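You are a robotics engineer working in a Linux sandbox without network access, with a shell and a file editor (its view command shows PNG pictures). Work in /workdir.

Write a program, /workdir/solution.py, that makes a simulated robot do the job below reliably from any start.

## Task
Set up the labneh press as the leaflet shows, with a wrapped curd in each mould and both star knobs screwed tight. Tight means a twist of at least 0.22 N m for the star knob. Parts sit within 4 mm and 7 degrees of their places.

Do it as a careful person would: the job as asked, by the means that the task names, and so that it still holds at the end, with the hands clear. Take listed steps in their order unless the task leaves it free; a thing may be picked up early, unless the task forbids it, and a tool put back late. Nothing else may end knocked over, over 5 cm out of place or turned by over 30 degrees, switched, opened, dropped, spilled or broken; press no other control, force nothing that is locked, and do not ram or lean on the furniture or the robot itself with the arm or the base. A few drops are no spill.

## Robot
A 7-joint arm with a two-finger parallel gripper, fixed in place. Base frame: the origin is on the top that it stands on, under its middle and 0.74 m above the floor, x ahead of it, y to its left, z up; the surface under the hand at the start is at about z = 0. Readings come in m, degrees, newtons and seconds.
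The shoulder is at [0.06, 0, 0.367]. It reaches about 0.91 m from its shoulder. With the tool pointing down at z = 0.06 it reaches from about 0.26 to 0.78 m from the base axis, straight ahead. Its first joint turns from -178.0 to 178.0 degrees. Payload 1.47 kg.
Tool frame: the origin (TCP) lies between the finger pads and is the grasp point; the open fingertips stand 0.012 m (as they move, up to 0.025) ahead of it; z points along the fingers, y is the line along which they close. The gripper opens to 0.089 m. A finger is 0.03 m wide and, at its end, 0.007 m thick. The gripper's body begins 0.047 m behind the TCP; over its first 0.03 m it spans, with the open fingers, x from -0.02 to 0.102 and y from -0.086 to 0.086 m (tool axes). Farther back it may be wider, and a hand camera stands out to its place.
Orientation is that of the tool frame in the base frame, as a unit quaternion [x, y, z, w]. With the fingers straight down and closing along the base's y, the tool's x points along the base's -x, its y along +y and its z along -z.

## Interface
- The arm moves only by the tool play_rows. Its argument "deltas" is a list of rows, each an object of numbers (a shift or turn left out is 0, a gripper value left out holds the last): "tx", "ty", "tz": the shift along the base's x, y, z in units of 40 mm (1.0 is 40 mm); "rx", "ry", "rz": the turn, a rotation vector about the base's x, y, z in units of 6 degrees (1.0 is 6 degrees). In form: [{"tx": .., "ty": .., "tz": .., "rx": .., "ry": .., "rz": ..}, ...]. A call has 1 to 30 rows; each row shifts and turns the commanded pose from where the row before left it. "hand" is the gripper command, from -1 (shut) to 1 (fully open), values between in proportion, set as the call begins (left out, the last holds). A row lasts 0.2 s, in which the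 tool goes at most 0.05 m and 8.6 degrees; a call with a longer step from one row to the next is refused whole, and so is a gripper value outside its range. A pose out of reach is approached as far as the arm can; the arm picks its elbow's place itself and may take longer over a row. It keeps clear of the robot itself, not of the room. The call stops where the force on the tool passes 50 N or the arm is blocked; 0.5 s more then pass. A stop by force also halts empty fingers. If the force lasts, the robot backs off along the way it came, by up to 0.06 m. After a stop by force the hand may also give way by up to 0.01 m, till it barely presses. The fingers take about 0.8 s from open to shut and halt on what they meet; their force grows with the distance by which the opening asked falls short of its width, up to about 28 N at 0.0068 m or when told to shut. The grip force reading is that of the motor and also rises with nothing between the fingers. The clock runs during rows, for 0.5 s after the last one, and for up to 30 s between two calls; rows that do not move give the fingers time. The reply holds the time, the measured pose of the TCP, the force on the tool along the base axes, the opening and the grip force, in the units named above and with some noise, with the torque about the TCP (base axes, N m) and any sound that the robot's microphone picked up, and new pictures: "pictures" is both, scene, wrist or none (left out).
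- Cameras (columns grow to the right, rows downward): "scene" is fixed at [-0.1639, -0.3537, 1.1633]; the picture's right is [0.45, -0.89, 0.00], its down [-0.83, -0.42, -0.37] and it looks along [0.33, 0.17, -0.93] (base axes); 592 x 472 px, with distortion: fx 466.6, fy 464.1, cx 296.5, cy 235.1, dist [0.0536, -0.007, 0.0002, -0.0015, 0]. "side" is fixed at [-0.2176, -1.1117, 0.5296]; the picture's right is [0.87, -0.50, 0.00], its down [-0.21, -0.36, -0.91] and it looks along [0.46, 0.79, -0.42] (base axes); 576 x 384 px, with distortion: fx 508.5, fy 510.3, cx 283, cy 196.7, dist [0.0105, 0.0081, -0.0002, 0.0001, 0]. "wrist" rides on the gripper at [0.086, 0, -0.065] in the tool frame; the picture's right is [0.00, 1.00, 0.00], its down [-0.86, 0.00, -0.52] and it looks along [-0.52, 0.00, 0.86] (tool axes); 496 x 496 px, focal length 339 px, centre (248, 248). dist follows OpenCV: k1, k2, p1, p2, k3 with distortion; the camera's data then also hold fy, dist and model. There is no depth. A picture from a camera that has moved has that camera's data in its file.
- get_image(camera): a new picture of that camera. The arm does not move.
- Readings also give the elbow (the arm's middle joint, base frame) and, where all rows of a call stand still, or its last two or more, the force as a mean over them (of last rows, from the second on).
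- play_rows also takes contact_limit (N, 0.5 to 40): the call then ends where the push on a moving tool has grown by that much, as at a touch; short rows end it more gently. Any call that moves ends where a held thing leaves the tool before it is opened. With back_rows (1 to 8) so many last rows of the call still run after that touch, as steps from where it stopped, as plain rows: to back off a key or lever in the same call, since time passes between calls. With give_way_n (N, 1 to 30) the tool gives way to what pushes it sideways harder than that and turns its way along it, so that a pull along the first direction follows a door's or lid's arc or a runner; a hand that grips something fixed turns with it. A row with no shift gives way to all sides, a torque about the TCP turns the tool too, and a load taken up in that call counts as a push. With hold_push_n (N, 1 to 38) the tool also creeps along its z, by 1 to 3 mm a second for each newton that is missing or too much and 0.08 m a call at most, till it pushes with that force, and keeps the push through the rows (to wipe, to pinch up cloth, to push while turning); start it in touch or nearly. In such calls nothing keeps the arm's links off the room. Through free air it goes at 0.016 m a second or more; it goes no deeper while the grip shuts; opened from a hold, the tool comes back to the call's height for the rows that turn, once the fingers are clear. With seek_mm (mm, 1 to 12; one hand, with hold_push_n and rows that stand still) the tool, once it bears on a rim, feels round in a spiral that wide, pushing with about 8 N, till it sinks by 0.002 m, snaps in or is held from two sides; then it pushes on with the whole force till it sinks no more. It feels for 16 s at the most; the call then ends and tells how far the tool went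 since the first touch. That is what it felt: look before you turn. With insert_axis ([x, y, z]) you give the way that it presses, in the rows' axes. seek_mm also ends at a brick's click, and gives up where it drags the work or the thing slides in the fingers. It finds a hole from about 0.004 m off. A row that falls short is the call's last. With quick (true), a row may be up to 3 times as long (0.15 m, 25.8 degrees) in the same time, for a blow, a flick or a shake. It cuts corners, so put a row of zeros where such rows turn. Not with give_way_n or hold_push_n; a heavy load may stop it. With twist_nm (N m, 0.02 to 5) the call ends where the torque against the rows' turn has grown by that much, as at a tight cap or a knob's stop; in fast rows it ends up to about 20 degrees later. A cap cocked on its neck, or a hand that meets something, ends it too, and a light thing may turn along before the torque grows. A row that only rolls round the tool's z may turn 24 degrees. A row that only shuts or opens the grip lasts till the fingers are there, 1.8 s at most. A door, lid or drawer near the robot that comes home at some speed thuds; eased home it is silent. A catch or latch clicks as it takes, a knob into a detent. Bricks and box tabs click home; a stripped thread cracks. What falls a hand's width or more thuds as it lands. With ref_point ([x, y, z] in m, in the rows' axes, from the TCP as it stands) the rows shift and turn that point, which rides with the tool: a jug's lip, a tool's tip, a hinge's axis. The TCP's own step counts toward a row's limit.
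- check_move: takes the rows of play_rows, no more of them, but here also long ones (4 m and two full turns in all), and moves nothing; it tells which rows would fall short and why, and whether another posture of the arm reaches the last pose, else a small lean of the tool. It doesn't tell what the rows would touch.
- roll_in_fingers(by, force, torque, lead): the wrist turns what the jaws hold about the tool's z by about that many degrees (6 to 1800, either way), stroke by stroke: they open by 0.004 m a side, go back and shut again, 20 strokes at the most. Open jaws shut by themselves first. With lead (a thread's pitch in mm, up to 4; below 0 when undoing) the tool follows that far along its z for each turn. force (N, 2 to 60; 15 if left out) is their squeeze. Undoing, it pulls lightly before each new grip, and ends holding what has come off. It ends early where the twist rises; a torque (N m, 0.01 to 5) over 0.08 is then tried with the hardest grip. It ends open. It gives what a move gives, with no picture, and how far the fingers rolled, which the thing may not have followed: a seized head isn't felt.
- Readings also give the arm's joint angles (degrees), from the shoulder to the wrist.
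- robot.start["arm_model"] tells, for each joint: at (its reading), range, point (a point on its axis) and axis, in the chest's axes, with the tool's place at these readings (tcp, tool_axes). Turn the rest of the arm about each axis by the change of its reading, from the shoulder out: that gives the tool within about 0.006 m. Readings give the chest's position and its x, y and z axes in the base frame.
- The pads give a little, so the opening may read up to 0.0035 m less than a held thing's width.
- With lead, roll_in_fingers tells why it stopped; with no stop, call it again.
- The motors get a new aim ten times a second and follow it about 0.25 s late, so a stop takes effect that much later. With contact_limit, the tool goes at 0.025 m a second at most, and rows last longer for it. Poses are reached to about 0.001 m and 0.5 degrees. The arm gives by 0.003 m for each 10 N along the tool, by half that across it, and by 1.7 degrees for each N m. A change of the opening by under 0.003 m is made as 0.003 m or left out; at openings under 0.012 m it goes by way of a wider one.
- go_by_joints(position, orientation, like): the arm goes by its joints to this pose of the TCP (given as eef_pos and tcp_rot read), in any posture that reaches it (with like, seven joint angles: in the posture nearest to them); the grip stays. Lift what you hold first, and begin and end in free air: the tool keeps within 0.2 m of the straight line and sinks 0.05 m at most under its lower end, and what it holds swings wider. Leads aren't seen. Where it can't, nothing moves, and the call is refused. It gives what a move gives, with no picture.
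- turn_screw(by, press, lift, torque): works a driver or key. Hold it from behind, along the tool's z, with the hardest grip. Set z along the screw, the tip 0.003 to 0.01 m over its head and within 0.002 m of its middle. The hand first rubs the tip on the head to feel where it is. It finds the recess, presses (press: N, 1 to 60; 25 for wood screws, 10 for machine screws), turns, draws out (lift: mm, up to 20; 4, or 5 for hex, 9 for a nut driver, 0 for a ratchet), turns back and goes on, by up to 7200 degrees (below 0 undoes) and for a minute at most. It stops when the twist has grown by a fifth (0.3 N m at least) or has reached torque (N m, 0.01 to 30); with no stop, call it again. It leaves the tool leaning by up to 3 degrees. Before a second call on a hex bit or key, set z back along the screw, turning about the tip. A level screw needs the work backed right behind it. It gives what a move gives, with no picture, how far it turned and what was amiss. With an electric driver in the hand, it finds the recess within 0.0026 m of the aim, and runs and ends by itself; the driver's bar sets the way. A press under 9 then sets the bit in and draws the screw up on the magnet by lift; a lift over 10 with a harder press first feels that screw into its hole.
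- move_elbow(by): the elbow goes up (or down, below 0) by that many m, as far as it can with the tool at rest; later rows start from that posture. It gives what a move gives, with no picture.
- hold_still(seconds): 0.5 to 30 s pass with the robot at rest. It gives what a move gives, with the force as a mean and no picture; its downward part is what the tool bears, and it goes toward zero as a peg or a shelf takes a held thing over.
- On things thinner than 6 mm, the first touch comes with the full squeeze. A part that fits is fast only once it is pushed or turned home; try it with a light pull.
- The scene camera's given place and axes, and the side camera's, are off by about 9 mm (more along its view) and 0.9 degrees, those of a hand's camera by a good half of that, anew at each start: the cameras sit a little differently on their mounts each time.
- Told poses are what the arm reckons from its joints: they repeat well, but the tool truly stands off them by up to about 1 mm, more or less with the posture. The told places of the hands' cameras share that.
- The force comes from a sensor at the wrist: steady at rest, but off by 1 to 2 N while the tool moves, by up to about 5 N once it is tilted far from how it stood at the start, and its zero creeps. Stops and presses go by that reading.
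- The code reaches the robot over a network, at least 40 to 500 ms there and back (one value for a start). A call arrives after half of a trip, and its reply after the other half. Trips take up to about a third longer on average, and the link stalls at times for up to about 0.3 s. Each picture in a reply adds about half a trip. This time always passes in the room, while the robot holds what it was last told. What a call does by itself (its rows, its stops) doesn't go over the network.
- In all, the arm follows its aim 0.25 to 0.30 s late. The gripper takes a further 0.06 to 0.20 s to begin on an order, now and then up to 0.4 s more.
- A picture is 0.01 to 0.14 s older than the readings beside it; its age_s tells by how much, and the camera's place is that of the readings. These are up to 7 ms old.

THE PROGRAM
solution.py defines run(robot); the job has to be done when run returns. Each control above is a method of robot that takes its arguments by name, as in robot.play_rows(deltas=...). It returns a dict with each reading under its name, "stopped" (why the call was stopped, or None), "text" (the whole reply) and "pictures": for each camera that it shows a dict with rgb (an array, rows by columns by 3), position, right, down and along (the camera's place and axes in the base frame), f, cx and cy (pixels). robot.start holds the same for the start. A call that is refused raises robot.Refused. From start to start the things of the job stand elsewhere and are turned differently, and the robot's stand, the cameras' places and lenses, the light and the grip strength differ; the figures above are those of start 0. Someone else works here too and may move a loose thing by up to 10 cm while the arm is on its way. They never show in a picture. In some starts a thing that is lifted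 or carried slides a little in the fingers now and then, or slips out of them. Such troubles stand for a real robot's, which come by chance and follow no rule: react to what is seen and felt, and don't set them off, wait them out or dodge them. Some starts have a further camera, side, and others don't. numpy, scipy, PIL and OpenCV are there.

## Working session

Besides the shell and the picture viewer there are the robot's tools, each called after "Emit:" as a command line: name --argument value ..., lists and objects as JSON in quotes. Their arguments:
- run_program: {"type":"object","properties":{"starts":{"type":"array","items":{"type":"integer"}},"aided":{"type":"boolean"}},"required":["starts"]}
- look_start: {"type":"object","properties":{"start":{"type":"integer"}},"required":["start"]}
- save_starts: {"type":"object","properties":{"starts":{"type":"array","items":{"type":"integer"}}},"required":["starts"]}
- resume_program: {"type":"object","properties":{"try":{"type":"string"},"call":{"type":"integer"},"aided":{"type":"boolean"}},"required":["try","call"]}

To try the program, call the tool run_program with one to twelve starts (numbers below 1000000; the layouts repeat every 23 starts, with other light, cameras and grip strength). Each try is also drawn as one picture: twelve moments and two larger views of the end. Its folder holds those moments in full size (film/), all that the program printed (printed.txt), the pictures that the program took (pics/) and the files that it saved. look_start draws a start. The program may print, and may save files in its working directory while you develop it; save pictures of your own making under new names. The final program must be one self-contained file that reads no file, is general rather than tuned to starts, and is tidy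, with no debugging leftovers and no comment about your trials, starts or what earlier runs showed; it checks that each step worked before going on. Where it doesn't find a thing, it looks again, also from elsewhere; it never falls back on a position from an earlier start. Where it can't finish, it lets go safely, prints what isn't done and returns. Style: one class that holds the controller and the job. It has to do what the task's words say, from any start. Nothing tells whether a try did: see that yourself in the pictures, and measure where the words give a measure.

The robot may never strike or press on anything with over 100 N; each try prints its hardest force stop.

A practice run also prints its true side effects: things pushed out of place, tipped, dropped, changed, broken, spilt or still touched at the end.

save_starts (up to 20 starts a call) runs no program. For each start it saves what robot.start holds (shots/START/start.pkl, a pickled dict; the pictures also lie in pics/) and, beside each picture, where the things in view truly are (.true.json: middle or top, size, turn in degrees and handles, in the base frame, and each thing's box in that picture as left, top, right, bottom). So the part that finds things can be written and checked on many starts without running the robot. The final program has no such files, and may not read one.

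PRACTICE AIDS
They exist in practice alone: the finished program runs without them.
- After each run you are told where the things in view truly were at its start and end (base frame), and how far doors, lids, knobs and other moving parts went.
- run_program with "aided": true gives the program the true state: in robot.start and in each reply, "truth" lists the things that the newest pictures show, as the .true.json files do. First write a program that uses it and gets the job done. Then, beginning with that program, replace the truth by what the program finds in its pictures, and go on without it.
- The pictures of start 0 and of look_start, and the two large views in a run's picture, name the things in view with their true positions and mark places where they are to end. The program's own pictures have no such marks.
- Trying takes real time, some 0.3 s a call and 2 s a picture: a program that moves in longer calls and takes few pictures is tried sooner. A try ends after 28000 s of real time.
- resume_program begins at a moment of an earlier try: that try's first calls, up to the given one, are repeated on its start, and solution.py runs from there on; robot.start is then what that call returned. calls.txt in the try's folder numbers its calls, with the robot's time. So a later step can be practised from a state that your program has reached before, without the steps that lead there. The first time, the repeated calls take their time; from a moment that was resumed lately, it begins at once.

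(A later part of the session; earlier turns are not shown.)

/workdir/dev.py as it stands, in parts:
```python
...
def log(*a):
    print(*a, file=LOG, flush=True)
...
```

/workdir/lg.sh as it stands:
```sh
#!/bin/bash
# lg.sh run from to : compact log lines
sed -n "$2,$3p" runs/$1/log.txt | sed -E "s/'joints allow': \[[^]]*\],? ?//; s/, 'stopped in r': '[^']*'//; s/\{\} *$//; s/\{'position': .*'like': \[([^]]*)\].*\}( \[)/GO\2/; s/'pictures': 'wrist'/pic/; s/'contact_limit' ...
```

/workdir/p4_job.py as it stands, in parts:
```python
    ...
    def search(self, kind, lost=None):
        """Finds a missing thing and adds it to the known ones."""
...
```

```bash
cd /workdir && for x in "032_start158 99 102" "032_start94 97 102" "032_start94 119 122"; do set -- $x; a=$(grep -n "^view $2\$" runs/$1/log.txt | cut -d: -f1); b=$(grep -n "^view $3\$" runs/$1/log.txt | cut -d: -f1); echo "--- $x ($a-$b)"; ./lg.sh $1 $a $b 210; done
```

```text
--- 032_start158 99 102 (710-729)
view 99
 #480 t1101 play3 [0.143 -0.2099 0.1711] F [-0.7 0.6 0.1] g 0.0533 0.0 q [-56 -36 -18 176 -16 40 -103] 
 #481 t1102 play1 {pic} [0.1429 -0.2099 0.1711] F [-0.4 0.7 0.0] g 0.0533 0.0 q [-56 -36 -18 176 -16 40 -103] 
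view 100
knob knob [ 0.1434 -0.2096 0.1409] yaw 164.1 tilt 0.0 q 0.49 err [-0.6 0.4 0.9] true tilt 0 yaw 14.0
 #482 t1104 play4 [0.1431 -0.2099 0.1719] F [-0.4 0.8 0.2] g 0.0533 0.1 q [-56 -36 -18 176 -16 40 -102] 
 #483 t1106 play4 [0.144 -0.2093 0.1719] F [-0.5 1.0 0.0] g 0.0533 0.1 q [-56 -36 -17 176 -16 40 -102] 
 #484 t1108 play4 [0.1432 -0.2097 0.1718] F [-0.3 0.8 0.4] g 0.0533 0.0 q [-56 -36 -18 176 -16 40 -102] 
 #485 t1122 roll0 {'by': 180 } [0.1602 -0.2204 0.1805] F [-1.2 7.9 -8.2] g 0.036 22.5 q [-111 -50 56 171 53 55 31] {'stopped': 'the arm was blocked; the commanded pose is now the measured one' 'stops so far': 1
 #486 t1125 play1 {hand 0.24} [0.1607 -0.2208 0.1804] F [-0.1 0.6 0.3] g 0.0549 0.1 q [-111 -50 56 171 53 55 32] {'stopped': "stopped in row 1: the arm was blocked (arm near the robot's body); the" 'stops so fa
 #487 t1127 play1 {hand 0.24} [0.1624 -0.2211 0.1812] F [-0.3 0.7 0.3] g 0.0549 0.0 q [-111 -50 56 170 53 55 32] {'stops so far': 2}
 #489 t1132 play14 [0.172 -0.2461 0.2705] F [-0.6 1.2 0.3] g 0.0549 0.1 q [-104 -46 36 158 28 65 -25] {'stops so far': 2}
 #490 t1134 go_b0 GO [0.1729 -0.2479 0.2796] F [-0.1 0.6 0.1] g 0.0549 0.1 q [-64 -38 -1 158 -1 60 1] {'stops so far': 2}
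 #491 t1135 play2 [0.173 -0.248 0.2799] F [-0.3 0.7 0.3] g 0.0549 0.1 q [-64 -38 -1 158 -1 60 1] {'stops so far': 2}
 #493 t1140 play15 [0.1609 -0.2204 0.2003] F [-0.2 0.5 0.1] g 0.0549 0.1 q [-78 -37 15 171 13 46 69] {'stops so far': 2}
 #494 t1141 play1 {pic} [0.161 -0.2204 0.2004] F [-0.3 0.6 0.1] g 0.0549 0.1 q [-78 -37 15 171 12 46 69] {'stops so far': 2}
view 101
 #495 t1144 play12 [0.161 -0.2201 0.2002] F [-0.1 0.8 0.5] g 0.0549 0.1 q [-46 -38 -24 170 -20 48 -87] {'stops so far': 2}
 #496 t1146 play1 {pic} [0.161 -0.2201 0.2002] F [-0.2 0.8 0.4] g 0.0549 0.2 q [-46 -38 -24 170 -20 48 -87] {'stops so far': 2}
view 102
--- 032_start94 97 102 (705-777)
view 97
press base [ 0.1238 -0.2515 0.0002] yaw 136.3 tilt 0.0 q 0.70 err [-2.2 0.5 0.7] true tilt 0 yaw -43.0
 #483 t1076 play17 [0.0509 -0.1816 0.1962] F [-0.4 0.3 -1.1] g 0.0356 27.9 q [-10 -40 -60 160 135 -53 -124] 
 #484 t1077 play1 {pic} [0.0509 -0.1816 0.1962] F [-0.3 0.4 -1.2] g 0.0356 28.1 q [-10 -40 -60 160 135 -53 -124] 
view 98
 supports 0.25 0.76 0.78
held knob [ 0.0509 -0.1825 0.1651] yaw -28.3 tilt 0.1 q 0.76 err [-1.1 -1.6 2.1] true tilt 0 yaw -117.0
 slide [0.2 0.03 0.51] [-0. -0.02 -0.03]
host base [ 0.1235 -0.2527 0.0002] yaw 136.4 tilt 0.0 q 0.82 err [-2.5 -0.7 0.7] true tilt 0 yaw -43.0
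 host change [-0.23 -1.25 0.02] 0.82
 #485 t1079 play4 [0.0512 -0.1827 0.1805] F [-0.1 0.2 -1.0] g 0.0356 27.6 q [-8 -38 -63 161 133 -49 -122] 
 #486 t1080 play9 {cl: 5} [0.052 -0.1839 0.1758] F [-0.1 -0.2 -0.4] g 0.0356 27.9 q [-7 -37 -64 161 133 -47 -122] {'stopped': 'stopped in row 4: the force on the tool changed by as much as was aske'}
 contact [ 0.86 -1.14 2.48]
 #487 t1082 play4 [0.0519 -0.1838 0.1758] F [4.3 -1.4 4.9] g 0.0356 28.0 q [-8 -37 -64 162 133 -47 -122] 
 stepped [ 0.76 -1.04 2.48] 5.9
 #488 t1086 play3 {'hold_push_n': 6 'seek_mm': 4 'insert_axis': [0 0 -1]} [0.0522 -0.1839 0.1755] F [-0.7 0.2 -0.2] g 0.0356 27.5 q [-6 -36 -64 161 133 -48 -121] {'stopped': 'stopped in row 3: it sank and bears
 seek [ 1.06 -1.14 2.18]
 #489 t1088 play8 {cl: 12} [0.0524 -0.1835 0.1755] F [0.0 0.2 -0.9] g 0.0356 28.0 q [-6 -36 -64 162 133 -48 -121] {'stopped': 'stopped in row 3: the force on the tool changed by as much as was aske'}
 #491 t1090 play4 [0.0509 -0.1827 0.1966] F [-0.2 0.4 -1.3] g 0.0356 27.7 q [-10 -41 -60 160 135 -53 -123] 
 #492 t1091 play1 {pic} [0.0509 -0.1826 0.1965] F [-0.3 0.5 -1.3] g 0.0356 28.0 q [-10 -41 -60 160 135 -53 -123] 
view 99
 supports 0.2 0.76 0.78
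held knob [ 0.0509 -0.1838 0.1642] yaw -28.3 tilt 1.4 q 0.76 err [-1. -2.1 2.2] true tilt 2 yaw -116.0
 slide [ 0.15 -0.15 1.14] [ 0. -1.47 -0.06]
host base [ 0.1233 -0.2522 0.0002] yaw 136.3 tilt 0.0 q 0.65 err [ 2.3 -6.2 0.7] true tilt 0 yaw -43.0
 host change [-0.2 0.54 0.03] 0.65
 #493 t1093 play4 [0.0512 -0.1811 0.1813] F [-0.4 0.4 -0.8] g 0.0356 27.8 q [-10 -39 -60 163 132 -49 -120] 
 #494 t1094 play8 {cl: 5} [0.0514 -0.1813 0.1789] F [-0.1 0.5 -0.2] g 0.0356 27.9 q [-10 -39 -61 163 132 -48 -120] {'stopped': 'stopped in row 3: the force on the tool changed by as much as was aske'}
 contact [ 0.55 -0.16 4.43]
 #495 t1096 play4 [0.0509 -0.1817 0.1788] F [1.2 0.7 5.1] g 0.0356 28.3 q [-10 -39 -61 163 132 -48 -120] 
 stepped [ 0.05 -0.56 4.33] 5.9
 #496 t1105 play3 {'hold_push_n': 6 'seek_mm': 4 'insert_axis': [0 0 -1]} [0.0475 -0.1774 0.177] F [-0.8 -0.1 -0.9] g 0.0356 28.4 q [-12 -40 -60 164 131 -48 -119] {'stopped': 'stopped in row 3: it sank and bear
 seek [-3.35 3.74 2.53]
 #497 t1106 play8 {cl: 12} [0.0475 -0.1775 0.1774] F [0.0 0.8 1.4] g 0.0356 27.7 q [-12 -40 -60 164 131 -48 -119] {'stopped': 'stopped in row 3: the force on the tool changed by as much as was aske'}
 #499 t1109 play4 [0.051 -0.1805 0.197] F [-0.5 0.4 -1.2] g 0.0356 28.0 q [-12 -42 -58 162 134 -53 -121] 
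 #500 t1110 play1 {pic} [0.051 -0.1805 0.197] F [-0.4 0.4 -1.3] g 0.0356 28.1 q [-12 -42 -58 162 134 -53 -121] 
view 100
 supports 0.6 0.74 0.74
held knob [ 0.051 -0.1814 0.1645] yaw -28.5 tilt 2.3 q 0.74 err [-1. -1.9 2.5] true tilt 3 yaw -115.0
 slide [-1.05 0.12 0.2 ] [ 0. -2.17 -0.07]
host base [ 0.1235 -0.2515 0.0003] yaw 136.1 tilt 0.0 q 0.73 err [ 2.5 -5.5 0.8] true tilt 0 yaw -44.0
 host change [0.13 0.66 0.02] 0.73
 #501 t1112 play4 [0.0513 -0.1804 0.1817] F [-0.3 0.4 -1.0] g 0.0356 27.8 q [-13 -40 -57 165 131 -48 -117] 
 #502 t1114 play4 [0.0513 -0.1805 0.1818] F [-0.3 0.3 -1.0] g 0.0356 28.0 q [-13 -40 -57 165 131 -48 -117] 
 #503 t1115 play4 [0.0514 -0.1795 0.1816] F [-0.4 0.0 -0.9] g 0.0356 27.9 q [-13 -41 -56 165 130 -48 -117] 
 #504 t1116 play8 {cl: 5} [0.0513 -0.1796 0.1795] F [-0.4 0.7 -0.3] g 0.0356 27.8 q [-13 -41 -57 166 130 -48 -117] {'stopped': 'stopped in row 3: the force on the tool changed by as much as was aske'}
 contact [-0.07 0.37 4.81]
 #505 t1118 play4 [0.0516 -0.1798 0.1794] F [0.0 1.2 5.6] g 0.0356 28.0 q [-12 -40 -57 165 130 -48 -117] 
 stepped [0.23 0.17 4.71] 6.5
 #506 t1127 play3 {'hold_push_n': 6 'seek_mm': 4 'insert_axis': [0 0 -1]} [0.0484 -0.1757 0.1773] F [-0.2 0.1 -0.2] g 0.0352 27.9 q [-14 -41 -56 167 129 -48 -116] {'stopped': 'stopped in row 3: it sank and bear
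 seek [-2.97 4.27 2.61]
 #507 t1128 play8 {cl: 12} [0.0486 -0.1754 0.1773] F [0.4 0.5 -0.4] g 0.0352 28.3 q [-14 -41 -56 167 129 -48 -116] {'stopped': 'stopped in row 2: the force on the tool changed by as much as was aske'}
 #509 t1130 play4 [0.0513 -0.1807 0.1976] F [-0.1 0.3 -1.2] g 0.0356 28.2 q [-14 -44 -54 164 132 -53 -118] 
 #510 t1132 play1 {pic} [0.0513 -0.1806 0.1976] F [-0.1 0.4 -1.1] g 0.0356 28.1 q [-14 -44 -54 164 132 -53 -118] 
view 101
 supports 0.24 0.69 0.68
held knob [ 0.0515 -0.1815 0.1627] yaw -28.8 tilt 2.8 q 0.69 err [-0.5 -2.1 1.7] true tilt 4 yaw -112.0
 slide [-1.48 -0.09 2.28] [ 0. -2.75 -0.04]
host base [ 0.1236 -0.2516 0.0002] yaw 136.1 tilt 0.0 q 0.73 err [ 5.6 -9.6 0.7] true tilt 0 yaw -44.0
 host change [ 0.13 -0.11 -0.02] 0.73
 #511 t1134 play4 [0.051 -0.1791 0.1843] F [-0.4 0.1 -0.8] g 0.0356 27.1 q [-16 -43 -52 168 129 -48 -115] 
 #512 t1135 play4 [0.0519 -0.1795 0.1844] F [-0.1 0.1 -1.0] g 0.0356 28.0 q [-15 -43 -52 168 129 -48 -114] 
 #513 t1137 play4 [0.0508 -0.1804 0.1833] F [0.1 0.3 -1.0] g 0.0356 28.1 q [-16 -42 -52 168 129 -48 -113] 
 #514 t1138 play8 {cl: 5} [0.0513 -0.1792 0.1805] F [-0.1 0.1 -0.9] g 0.0356 27.9 q [-16 -42 -52 168 128 -47 -113] {'stopped': 'stopped in row 3: the force on the tool changed by as much as was aske'}
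 contact [-0.14 0.45 3.5 ]
 #515 t1140 play4 [0.0516 -0.1801 0.1806] F [-0.2 0.6 2.4] g 0.0356 27.6 q [-16 -42 -53 168 128 -47 -114] 
 stepped [ 0.16 -0.45 3.6 ] 3.4
 #516 t1155 play3 {'hold_push_n': 6 'seek_mm': 4 'insert_axis': [0 0 -1]} [0.0583 -0.1783 0.1714] F [0.0 0.3 0.5] g 0.0348 27.6 q [-14 -40 -54 169 128 -45 -112] {'stopped': 'stopped in row 3: it sank and bears 
 seek [ 6.86 1.35 -5.6 ]
 #517 t1156 play1 {hand 0.06} [0.0583 -0.1783 0.1713] F [0.0 0.4 -0.6] g 0.0476 0.1 q [-14 -40 -54 169 128 -44 -112] 
 #518 t1158 play5 [0.0586 -0.1784 0.2043] F [-0.1 0.2 -0.8] g 0.0476 0.1 q [-15 -47 -49 166 132 -53 -115] 
 #519 t1159 play1 {pic} [0.0586 -0.1784 0.2042] F [-0.1 0.3 -0.9] g 0.0476 0.0 q [-15 -47 -49 166 132 -53 -115] 
view 102
--- 032_start94 119 122 (923-962)
view 119
held knob [ 0.3513 -0.1979 0. ] yaw -6.2 tilt 1.3 q 0.66 err [0.5 0.1 0. ] true tilt 1 yaw -96.0
 bias [ 0.45 -0.08 0.2 ] [-0. -1.16 0.01]
 #653 t1528 play12 {cl: 8.1} [0.3513 -0.1978 0.0761] F [0.3 0.4 -1.0] g 0.0356 28.1 q [-7 16 -22 152 22 14 -44] 
 #655 t1535 play19 [0.0365 -0.2687 0.2702] F [0.3 -0.2 -0.9] g 0.0356 27.9 q [-90 -38 -5 160 -3 58 3] 
 #656 t1536 go_b0 GO [0.036 -0.2708 0.2786] F [0.5 0.3 -0.9] g 0.0356 27.5 q [-93 -38 -2 158 -1 60 1] 
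 #657 t1537 play2 [0.0359 -0.2717 0.2796] F [0.2 0.3 -0.9] g 0.0356 28.2 q [-93 -38 -2 158 -1 60 1] 
 #658 t1540 play11 [0.1059 -0.3442 0.3307] F [-0.1 0.7 -0.6] g 0.0356 27.4 q [-89 -36 -6 154 28 50 -26] 
 #659 t1543 play11 [0.119 -0.413 0.4017] F [0.1 0.6 -0.5] g 0.0356 27.5 q [-86 -33 -9 150 59 41 -53] 
 #660 t1546 play11 [0.0834 -0.4638 0.4559] F [0.2 0.7 -0.7] g 0.0356 28.3 q [-81 -31 -13 147 89 30 -81] 
 #661 t1550 play11 [0.0551 -0.4802 0.4697] F [0.4 1.0 -0.7] g 0.0356 27.9 q [-82 -30 -14 145 104 26 -94] 
 #662 t1553 play11 [-0.0681 -0.4442 0.4314] F [0.6 0.6 -0.9] g 0.0356 27.7 q [-87 -30 -10 146 102 -2 -90] 
 #663 t1556 play11 [-0.1618 -0.364 0.4285] F [0.4 -0.1 -1.0] g 0.0356 27.7 q [-84 -30 -12 145 104 -31 -93] 
 #664 t1559 play11 [-0.1059 -0.3492 0.3612] F [0.4 0.0 -1.0] g 0.0356 27.9 q [-65 -27 -27 140 128 -38 -117] 
 #665 t1562 play11 [-0.0382 -0.3195 0.3113] F [0.2 0.1 -1.0] g 0.0356 27.3 q [-48 -23 -41 136 146 -45 -138] 
 #666 t1565 play11 [0.011 -0.2844 0.2835] F [0.2 0.4 -1.0] g 0.0356 27.9 q [-29 -21 -57 135 155 -53 -148] 
 #668 t1568 play8 [0.0455 -0.1711 0.1958] F [0.1 0.2 -1.0] g 0.0356 27.9 q [-22 -33 -53 160 143 -47 -134] 
 #669 t1569 play1 {pic} [0.0455 -0.1711 0.1958] F [0.1 0.3 -1.0] g 0.0356 27.7 q [-22 -33 -53 160 143 -47 -134] 
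view 120
 supports 0.81 0.82 0.82
held knob [ 0.0454 -0.1708 0.1646] yaw -89.0 tilt 0.3 q 0.82 err [-1.6 -0.8 1.6] true tilt 0 yaw -179.0
 slide [-0.09 0.04 0.04] [-0. 0.08 0.03]
host base [ 0.1172 -0.2407 -0. ] yaw 136.0 tilt 0.0 q 0.47 err [-0.8 1.3 0.5] true tilt 0 yaw -44.0
 host change [-0.06 -0.35 -0.03] 0.47
 #670 t1571 play4 [0.0447 -0.1709 0.1805] F [0.3 0.2 -0.9] g 0.0356 27.4 q [-21 -31 -55 162 142 -43 -134] 
 #671 t1572 play4 [0.046 -0.1715 0.1803] F [0.2 0.4 -1.1] g 0.0356 28.0 q [-20 -30 -56 161 142 -43 -134] 
 #672 t1574 play4 [0.0447 -0.1709 0.1805] F [0.2 0.1 -0.9] g 0.0356 28.3 q [-21 -31 -56 162 142 -44 -134] 
 #673 t1576 play9 {cl: 5} [0.0451 -0.1715 0.1772] F [0.4 0.4 0.2] g 0.0356 28.4 q [-20 -30 -57 162 142 -43 -134] {'stopped': 'stopped in row 3: the force on the tool changed by as much as was aske'}
 contact [-0.18 -0.17 4.04]
 #674 t1577 play4 [0.0453 -0.1716 0.1772] F [0.5 1.6 5.7] g 0.0356 27.4 q [-19 -30 -57 162 142 -43 -134] 
 stepped [ 0.02 -0.27 4.04] 6.6
 #675 t1583 play3 {'hold_push_n': 6 'seek_mm': 4 'insert_axis': [0 0 -1]} [0.044 -0.1735 0.1749] F [0.9 -0.5 -0.7] g 0.0356 27.8 q [-19 -30 -59 161 141 -42 -134] {'stopped': 'stopped in row 3: it sank and bears
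 seek [-1.28 -2.17 1.74]
 #676 t1584 play8 {cl: 12} [0.044 -0.1735 0.1751] F [0.1 0.5 0.3] g 0.0356 28.2 q [-19 -30 -59 162 141 -42 -134] {'stopped': 'stopped in row 2: the force on the tool changed by as much as was aske'}
 #678 t1588 play13 [0.1091 -0.2074 0.3009] F [0.2 0.2 -1.0] g 0.0345 28.0 q [-19 -59 -17 166 137 -57 -115] 
 #679 t1589 play1 {pic} [0.1091 -0.2074 0.3008] F [0.3 0.1 -0.8] g 0.0345 27.8 q [-19 -59 -17 166 137 -57 -115] 
view 121
 #681 t1594 play19 [0.0268 -0.3007 0.2819] F [0.1 0.3 -0.8] g 0.0345 28.2 q [0 -21 -82 126 155 -59 -101] 
 #682 t1596 play1 {pic} [0.0268 -0.3007 0.2819] F [0.3 0.2 -0.9] g 0.0345 27.7 q [0 -21 -82 126 155 -59 -101] 
view 122
```

```bash
cd /workdir && cat > rolls.py <<'EOF'
import re,glob,sys,collections,numpy as np
for f in sorted(glob.glob('runs/*/log.txt')):
    r=f.split('/')[1]
    if not (int(sys.argv[1])<=int(r[:3])<=int(sys.argv[2])): continue
    prev=None; G=collections.OrderedDict()
    for l in open(f):
        m=re.search(r'\[([-\d.e]+), ([-\d.e]+), ([-\d.e]+)\] F .* q \[([^]]*)\]',l)
        if not m: continue
        p=np.array(m.groups()[:3],float); q=eval(m.group(4))
        if ' roll0 ' in l:
            rad=np.hypot(prev[0][0]-.06,prev[0][1]); d=np.hypot(*(p-prev[0])[:2])*1000
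            by=re.search(r"'by': (\d+)",l).group(1); st=re.search(r"'stopped': .([^;,]*)",l)
            G.setdefault((round(rad,2),by,prev[1][5]<0),[]).append((d,prev[1],q,st.group(1)[:30] if st and 'twist' not in st.group(1) else ''))
        prev=(p,q)
    for k,v in G.items():
        if k[0]<.27:
            w=max(v,key=lambda x:x[0]); print(r[:3],r[9:],k,len(v),'maxdrift %.1f'%w[0],w[1],w[2],set(x[3] for x in v)-{''} or '')
EOF
python3 rolls.py 20 32 | sed 's/np.float64//; s/, / /g' | cut -c1-200
```

```text
021 1 ((0.17) '120' True) 20 maxdrift 1.5 (58 -56 -68 168 119 -62 -158) (38 -26 -57 162 144 -39 -70) 
021 40 ((0.19) '180' True) 14 maxdrift 1.7 (18 -47 -70 163 123 -55 -160) (-10 -15 -55 156 158 -35 -24) 
025 25 ((0.18) '180' True) 14 maxdrift 1.1 (6 -63 -72 166 115 -68 -160) (-23 -19 -56 158 152 -36 -26) 
025 32 ((0.24) '180' False) 2 maxdrift 0.9 (18 -31 -5 174 -4 37 -114) (-5 -33 26 173 22 40 47) 
025 43 ((0.23) '180' False) 2 maxdrift 0.6 (-80 -36 16 176 15 40 -124) (-21 -56 -61 172 -56 60 -82) 
027 39 ((0.2) '180' True) 12 maxdrift 1.9 (-5 -62 -74 162 114 -68 -162) (-28 -18 -66 154 152 -37 -28) 
027 39 ((0.24) '180' False) 13 maxdrift 1.3 (-30 -31 -30 173 -25 38 -108) (-32 -31 -26 173 -22 37 -93) 
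027 49 ((0.21) '180' False) 12 maxdrift 1.4 (28 -47 -39 178 -38 48 -41) (-7 -42 13 179 13 42 106) 
027 49 ((0.23) '180' False) 14 maxdrift 1.3 (64 -32 -12 175 -11 36 -96) (62 -32 -9 176 -8 36 -83) 
027 54 ((0.25) '180' False) 2 maxdrift 0.9 (-63 -29 -30 170 -24 38 -103) (-115 -30 34 170 26 39 41) 
027 59 ((0.22) '180' False) 2 maxdrift 3.8 (-87 -36 -4 176 -4 40 -59) (-116 -40 38 176 35 43 95) 
032 147 ((0.24) '180' False) 13 maxdrift 1.6 (30 -32 -21 174 -17 38 -104) (1 -32 19 174 16 38 54) 
032 155 ((0.19) '180' True) 13 maxdrift 1.6 (22 -55 -71 164 118 -61 -168) (-5 -17 -59 156 155 -35 -33) 
032 158 ((0.23) '180' False) 2 maxdrift 20.1 (-56 -36 -18 176 -16 40 -102) (-111 -50 56 171 53 55 31) {'the arm was blocked'}
032 158 ((0.24) '180' False) 9 maxdrift 1.3 (-31 -36 -42 172 -36 42 -96) (-61 -30 -4 174 -3 36 61) 
032 158 ((0.24) '120' False) 3 maxdrift 0.7 (-41 -32 -30 173 -26 38 -103) (-56 -29 -11 174 -9 35 5) 
032 94 ((0.21) '120' True) 17 maxdrift 2.2 (4 -60 -76 160 114 -67 -149) (-7 -28 -72 155 138 -42 -56) 
032 94 ((0.21) '180' True) 2 maxdrift 1.7 (5 -61 -77 161 112 -67 -144) (-13 -15 -72 153 154 -34 -11) 
032 94 ((0.21) '180' False) 1 maxdrift 0.4 (-94 -39 -4 180 -4 39 -67) (-95 -39 -2 180 -1 39 -55) 
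```

```bash
cd /workdir && cat > lefts.py <<'EOF'
import re,glob,sys,collections
D=collections.defaultdict(list)
for f in sorted(glob.glob('runs/*/log.txt')):
    r=f.split('/')[1]
    if not (int(sys.argv[1])<=int(r[:3])<=int(sys.argv[2])): continue
    kind=None
    for l in open(f):
        if l.startswith('==== install'): kind=l.split()[2]
        w=re.findall(r'-?\d+\.\d*',l)
        if l.startswith('   contact'): D[kind].append([r[1:3]+'_'+r[9:],w[2]])
        if l.startswith('   stepped'): D[kind][-1].append(w[2])
        if l.startswith('   seek'): D[kind][-1].append('S'+','.join(w))
for k in ('knob',): print(k,'; '.join(' '.join(x[:1]+x[2:]) for x in D[k]))
import numpy as np
for k,v in D.items():
    z=np.array([float(x[2]) for x in v if len(x)>2]); print(k,len(z),np.percentile(z,[0,5,25,50,75,95,100]).round(1),[x for x in v if len(x)>3 and k!='knob'])
EOF
python3 lefts.py 26 32
```

```text
knob 26_45 -0.59; 26_45 0.27; 26_46 -1.64; 26_46 -0.21; 26_50 -0.32; 26_50 -0.03; 26_51 0.05; 26_51 -1.63; 26_57 -0.97; 26_57 0.35; 26_60 0.16; 26_60 -1.18; 27_39 0.05; 27_39 -0.56; 27_49 -0.27; 27_49 0.39; 27_54 0.11; 27_54 -0.98; 27_59 -0.68; 27_59 0.37; 27_64 1.1; 27_64 0.59; 28_58 0.14; 28_66 -0.19; 29_65 -0.53; 32_147 -0.34; 32_147 0.2; 32_153 -0.78; 32_153 -0.3; 32_155 -0.13; 32_155 -1.08; 32_158 -0.45; 32_158 -1.11; 32_94 -0.51; 32_94 2.31 S1.12,-0.75,2.31; 32_94 2.48 S1.06,-1.14,2.18; 32_94 4.33 S-3.35,3.74,2.53; 32_94 4.71 S-2.97,4.27,2.61; 32_94 3.6 S6.86,1.35,-5.6; 32_94 4.04 S-1.28,-2.17,1.74; 32_94 1.16; 32_98 -0.41; 32_98 0.63; 32_99 -0.48; 32_99 0.76
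tray 31 [-7.5 -2.3 -0.9 -0.6  0.1  0.8  1.2] []
mould 58 [-0.4 -0.2  0.2  0.4  0.8  1.3  4.4] [['27_56', '5.95', '4.35', 'S-0.81,1.57,-1.15']]
curd 55 [-0.7 -0.5 -0.3  0.1  0.5  0.9 15.2] []
plunger 50 [-2.4 -2.1 -1.6 -1.  -0.4  0.3  1.1] []
bar 24 [-0.8 -0.3  0.1  0.3  0.6 10.2 24.8] [['26_60', '13.73', '11.73', 'S-0.43,0.39,8.83'], ['32_153', '24.79', '24.79', 'S0.03,0.84,-0.81']]
collar 44 [-6.9 -4.  -3.  -1.4  0.9  6.3 18.4] [['26_46', '3.02', '3.02', 'S-0.13,0.68,-9.28'], ['26_46', '18.5', '18.1', 'S0.6,0.41,-5.9'], ['26_57', '18.83', '18.43', 'S-0.96,0.15,-4.27'], ['28_66', '6.84', '6.84', 'S-0.18,0.96,-4.36']]
knob 45 [-1.6 -1.2 -0.5 -0.1  0.4  4.   4.7] []
None 2 [-1.8 -1.7 -1.4 -1.  -0.7 -0.4 -0.3] []
```

```bash
cd /workdir && cat > rolls2.py <<'EOF'
import re,glob,sys,collections,numpy as np
for r in sys.argv[1:]:
    prev=None; out=[]
    for l in open(f'runs/{r}/log.txt'):
        m=re.search(r'\[([-\d.e]+), ([-\d.e]+), ([-\d.e]+)\] F .* q \[([^]]*)\]',l)
        if not m: continue
        p=np.array(m.groups()[:3],float); q=eval(m.group(4))
        if ' roll0 ' in l:
            rad=np.hypot(prev[0][0]-.06,prev[0][1]); d=np.hypot(*(p-prev[0])[:2])*1000
            by=re.search(r"'by': (\d+)",l).group(1)
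            if rad<.26 and q[5]>0: out.append(f"r{rad*1000:.0f}/{by}:{prev[1][2]},{prev[1][6]}>{q[2]},{q[6]}")
        prev=(p,q)
    print(r,' '.join(out))
EOF
python3 rolls2.py 027_start49 032_start147 032_start158 027_start39 027_start59 025_start43; grep -n "#485" runs/032_start158/log.txt | cut -c150-700; grep -h "seek_mm" runs/032_start94/log.txt | sed -E 's/.*stopped.: //' | cut -c1-260; ./lg.sh 032_start94 680 700 200
```

```text
027_start49 r209/180:-19,-54>23,100 r209/180:-17,-55>-39,-41 r209/180:-39,-41>13,106 r209/180:-27,-49>18,103 r209/180:-21,-52>23,100 r209/180:-17,-54>-24,9 r209/180:-36,-43>15,106 r208/180:-24,-50>21,102 r208/180:-19,-54>24,100 r208/180:-16,-55>24,99 r208/180:-16,-56>-23,8 r232/180:14,-126>6,-121 r232/180:6,-120>2,-118 r232/180:2,-117>-1,-115 r232/180:-1,-115>34,44 r233/180:-7,-112>31,46 r232/180:-9,-111>30,46 r232/180:-9,-110>30,47 r232/180:-9,-109>30,48 r233/180:-9,-109>30,48 r232/180:-9,-109>30,48 r232/180:-9,-108>30,48 r232/180:-12,-108>28,49 r232/180:-11,-107>7,-35 r208/180:-20,-54>-15,-38 r232/180:-12,-96>-9,-83
032_start147 r239/180:-20,-105>20,52 r239/180:-20,-104>19,53 r239/180:-20,-105>19,53 r238/180:-20,-104>19,53 r239/180:-21,-104>19,54 r239/180:-21,-104>18,53 r238/180:-21,-104>18,54 r238/180:-20,-103>18,53 r239/180:-21,-104>18,54 r238/180:-21,-104>18,54 r239/180:-21,-104>19,55 r238/180:-26,-100>-19,-69 r238/180:-23,-79>-20,-67
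032_start158 r225/180:14,-122>-18,-102 r226/180:-18,-102>56,31 r239/180:-29,-103>3,58 r239/180:-37,-98>-1,61 r239/180:-40,-96>-2,61 r239/180:-41,-96>-3,62 r238/180:-42,-96>-4,61 r239/180:-42,-96>-4,61 r238/180:-42,-95>-4,62 r239/180:-43,-96>-5,62 r239/180:-43,-95>-5,62 r239/120:-30,-103>-11,5 r239/120:-37,-99>-17,-15 r239/120:-26,-87>-23,-73
027_start39 r240/180:-39,-91>0,66 r240/180:-39,-92>0,66 r240/180:-39,-91>0,67 r240/180:-39,-91>-1,66 r240/180:-39,-91>-1,67 r240/180:-39,-91>-1,66 r239/180:-39,-90>-1,67 r239/180:-39,-91>-1,67 r240/180:-40,-91>-1,67 r239/180:-39,-90>-1,67 r239/180:-41,-89>-2,69 r239/180:-41,-90>-14,18 r239/180:-30,-108>-26,-93
027_start59 r224/180:0,-62>6,-5 r223/180:-4,-59>38,95
025_start43 r226/180:16,-124>-61,-82 r226/180:-59,-75>-66,50
, 56, 171, 53, 55, 31] {'stopped': 'the arm was blocked; the commanded pose is now the measured one', 'stops so far': 1, 'fingers roll': 128.0, 'strokes': 2}
'stopped in row 3: it sank and bears again, or is held from two sides; ', 'joints allow': [350.0, -80.0], 'the tool wen': [0.0008, -0.0001, 0.0], 'stopped in r': 'it sank and bears again, or is held from two sides; the commanded pose'}
'stopped in row 3: it sank and bears again, or is held from two sides; ', 'joints allow': [350.0, -80.0], 'the tool wen': [0.0003, -0.0001, -0.0002], 'stopped in r': 'it sank and bears again, or is held from two sides; the commanded pose'}
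'stopped in row 3: it sank and bears again, or is held from two sides; ', 'joints allow': [350.0, -80.0], 'the tool wen': [-0.0033, 0.0042, -0.0018], 'stopped in r': 'it sank and bears again, or is held from two sides; the commanded pose'}
'stopped in row 3: it sank and bears again, or is held from two sides; ', 'joints allow': [350.0, -80.0], 'the tool wen': [-0.0034, 0.004, -0.002], 'stopped in r': 'it sank and bears again, or is held from two sides; the commanded pose'}
'stopped in row 3: it sank and bears again, or is held from two sides; ', 'joints allow': [350.0, -80.0], 'the tool wen': [0.0067, 0.002, -0.009], 'stopped in r': 'it sank and bears again, or is held from two sides; the commanded pose'}
'stopped in row 3: it sank and bears again, or is held from two sides; ', 'joints allow': [350.0, -80.0], 'the tool wen': [-0.0012, -0.002, -0.0023], 'stopped in r': 'it sank and bears again, or is held from two sides; the commanded pose'}
 #465 t1033 play8 [0.0522 -0.182 0.1956] F [-0.2 0.1 -1.1] g 0.0356 28.0 q [-20 -30 -55 158 145 -46 -136] 
 #466 t1034 play1 {pic} [0.0522 -0.182 0.1956] F [-0.5 0.2 -1.1] g 0.0356 28.1 q [-20 -30 -55 158 145 -46 -136] 
view 94
 supports 0.76 0.77 0.77
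held knob [ 0.0521 -0.1827 0.165 ] yaw -28.4 tilt 0.2 q 0.77 err [-1.8 -1.7 2. ] true tilt 0 yaw -118.0
 slide [-0.08 0.02 -0.03] [-0. -0.16 0. ]
host base [ 0.1236 -0.2524 0.0002] yaw 136.8 tilt 0.0 q 0.84 err [-2.4 -0.4 0.7] true tilt 0 yaw -43.0
 host change [-1.31 -1.52 0.07] 0.84
 #467 t1036 play4 [0.0509 -0.1829 0.1794] F [0.0 0.1 -0.8] g 0.0356 28.2 q [-17 -27 -59 159 144 -42 -136] 
 #468 t1038 play4 [0.0509 -0.183 0.1793] F [-0.2 0.5 -0.8] g 0.0356 28.6 q [-17 -27 -59 159 144 -42 -136] 
 #469 t1039 play8 {cl: 5} [0.0515 -0.1843 0.175] F [2.5 -0.7 -3.6] g 0.0356 27.9 q [-16 -26 -60 159 144 -41 -136] {'stopped': 'stopped in row 3: the force on the tool changed by as much as was aske'}
 contact [ 0.82 -1.05 2.21]
 #470 t1041 play4 [0.051 -0.1839 0.1751] F [4.2 -1.7 2.8] g 0.0356 27.8 q [-16 -27 -60 159 143 -41 -136] 
 stepped [ 0.32 -0.65 2.31] 3.6
 #471 t1049 play3 {'hold_push_n': 6 'seek_mm': 4 'insert_axis': [0 0 -1]} [0.0518 -0.184 0.1751] F [0.8 0.7 0.4] g 0.0356 27.4 q [-14 -27 -61 159 143 -41 -136] {'stopped': 'stopped in row 3: it sank a
 seek [ 1.12 -0.75 2.31]
 #472 t1051 play8 {cl: 12} [0.0518 -0.1837 0.1955] F [-0.2 0.4 -1.1] g 0.0356 28.0 q [-17 -31 -57 158 143 -47 -136] 
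 #474 t1056 play13 [0.1154 -0.2193 0.3018] F [-0.1 0.1 -1.0] g 0.0356 27.6 q [-21 -55 -18 164 136 -54 -117] 
 #475 t1057 play1 {pic} [0.1154 -0.2193 0.3018] F [0.0 0.2 -0.8] g 0.0356 28.4 q [-21 -55 -18 164 136 -54 -117] 
view 95
 #477 t1062 play19 [0.0333 -0.3139 0.2827] F [-0.1 0.5 -1.1] g 0.0356 28.2 q [7 -21 -87 124 155 -60 -101] 
```

```bash
cd /workdir && grep -h -A3 '^held curd' runs/02[6-9]*/log.txt runs/032*/log.txt | grep -B3 'TROUBLE' | grep 'held\|TROUBLE' | cut -c1-130 | sed -E 's/ +/ /g'; grep -h '^held curd' runs/02[6-9]*/log.txt runs/032*/log.txt | sed -E 's/.* q ([0-9.]+).*/\1/' | sort -n | tr '\n' ' '; echo; grep -h '^X' runs/033_start{93,155,147}/log.txt | awk '$3==0.0451{print $NF}' | cut -d/ -f2 | sort -n | tr '\n' ' '
```

```text
held curd [ 0.3654 -0.547 0.049 ] yaw -2.0 tilt 13.0 q 0.84 err [ 0.9 -0.5 0.4] true tilt 14 yaw -85.0
 #157 t334 play13 [0.3642, -0.3939, 0.1187] F [-0.1, 0.1, -0.2] g 0.0416 0.0 q [-20, 30, -31, 120, 16, 37, -8] {'stopped': 'stop
TROUBLE the curd has slipped from the fingers
held curd [ 0.329 -0.5776 -0.0001] yaw -0.3 tilt 0.5 q 0.00 err [-71.1 51.2 -0.1] true tilt 0 yaw -27.0
TROUBLE the curd is not in the fingers
held curd [ 0.2278 -0.1654 -0.0001] yaw 0.1 tilt 0.6 q 0.87 err [-0.4 0.8 -0.1] true tilt 0 yaw -169.0
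 #204 t400 play12 {'contact_limit': 8} [0.2288, -0.1655, 0.0867] F [-0.8, -0.7, 0.1] g 0.0424 0.0 q [1, -4, -53, 174, -23, 9, 16]
TROUBLE the curd has slipped from the fingers
held curd [ 0.3312 -0.7163 0.0415] yaw 0.0 tilt 0.1 q 0.86 err [ 0.3 -0.2 0.5] true tilt 0 yaw 13.0
 #246 t480 play12 [0.2847, -0.5915, 0.1185] F [-1.0, -0.1, -0.9] g 0.0424 2.4 q [-59, 38, -9, 111, 12, 8, -2] {'stopped': 'stopp
TROUBLE the curd has slipped from the fingers
held curd [0.2599 0.1129 0.0293] yaw 57.7 tilt 14.0 q 0.36 err [ 1. -1.3 -4.3] true tilt 0 yaw 162.0
TROUBLE the curd is not in the fingers
held curd [ 0.4998 -0.2353 -0.0022] yaw 30.0 tilt 2.7 q 0.52 err [-1.3 0.4 -2.2] true tilt 0 yaw -93.0
TROUBLE the curd is not in the fingers
held curd [ 0.1812 -0.242 0.054 ] yaw 28.7 tilt 17.8 q 0.26 err [ -5.6 -85.2 20. ] true tilt 0 yaw -118.0
TROUBLE the curd is not in the fingers
held curd [ 0.1815 -0.2396 0.0571] yaw 29.0 tilt 17.4 q 0.27 err [ -6.6 -83.1 24.2] true tilt 0 yaw -117.0
TROUBLE the curd is not in the fingers
held curd [ 0.1831 -0.2408 0.0526] yaw 66.5 tilt 13.1 q 0.48 err [-10.3 -75.3 19.1] true tilt 0 yaw -118.0
TROUBLE the curd is not in the fingers
0.00 0.00 0.00 0.14 0.22 0.26 0.27 0.28 0.36 0.48 0.52 0.55 0.65 0.68 0.68 0.69 0.70 0.70 0.70 0.72 0.72 0.74 0.74 0.75 0.76 0.77 0.78 0.78 0.78 0.79 0.80 0.80 0.81 0.82 0.82 0.82 0.82 0.83 0.83 0.83 0.83 0.83 0.83 0.83 0.83 0.83 0.84 0.84 0.84 0.84 0.84 0.84 0.84 0.84 0.85 0.85 0.85 0.85 0.85 0.85 0.85 0.85 0.85 0.85 0.85 0.85 0.85 0.86 0.86 0.86 0.86 0.86 0.86 0.86 0.86 0.86 0.86 0.86 0.86 0.86 0.86 0.86 0.87 0.87 0.87 0.87 0.87 0.87 0.87 0.87 0.87 0.87 0.88 0.88 0.88 0.88 0.88 0.88 0.88 0.88 0.89 0.89 0.89 0.89 0.89 0.89 0.89 0.89 0.89 0.89 0.89 0.89 0.89 0.89 0.90 0.90 0.90 0.90 0.90 0.90 0.90 0.90 0.90 0.90 0.90 0.90 0.91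 0.91 0.91 0.91 0.91 0.91 0.91 0.91 0.91 0.91 0.91 0.91 0.92 0.92 0.92 0.92 0.92 0.92 0.93 0.93 0.93 0.93 0.93 0.94 0.94 0.95 0.97 
0.0 0.0 0.0 0.0 0.0 0.1 0.1 0.1 0.2 0.2 0.3 0.4 0.4 0.4 0.4 0.4 0.4 0.5 0.5 0.5 0.5 0.5 0.6 0.6 0.6 0.6 0.6 0.7 0.7 0.7 0.7 0.8 0.8 0.8 0.8 0.8 0.8 0.8 0.8 0.9 0.9 0.9 0.9 0.9 1.0 1.0 1.0 1.0 1.0 1.0 1.0 1.0 1.1 1.1 1.1 1.1 1.1 1.1 1.1 1.1 1.1 1.1 1.1 1.2 1.2 1.2 1.2 1.2 1.2 1.2 1.2 1.3 1.3 1.3 1.3 1.3 1.3 1.3 1.3 1.3 1.3 1.3 1.3 1.4 1.4 1.4 1.4 1.4 1.4 1.4 1.5 1.5 1.5 1.5 1.6 1.6 1.6 1.6 1.6 1.7 1.7 1.7 1.7 1.8 1.8 1.8 1.9 2.0 2.0 2.4 2.6 2.6 3.0 4.1 4.2 
```

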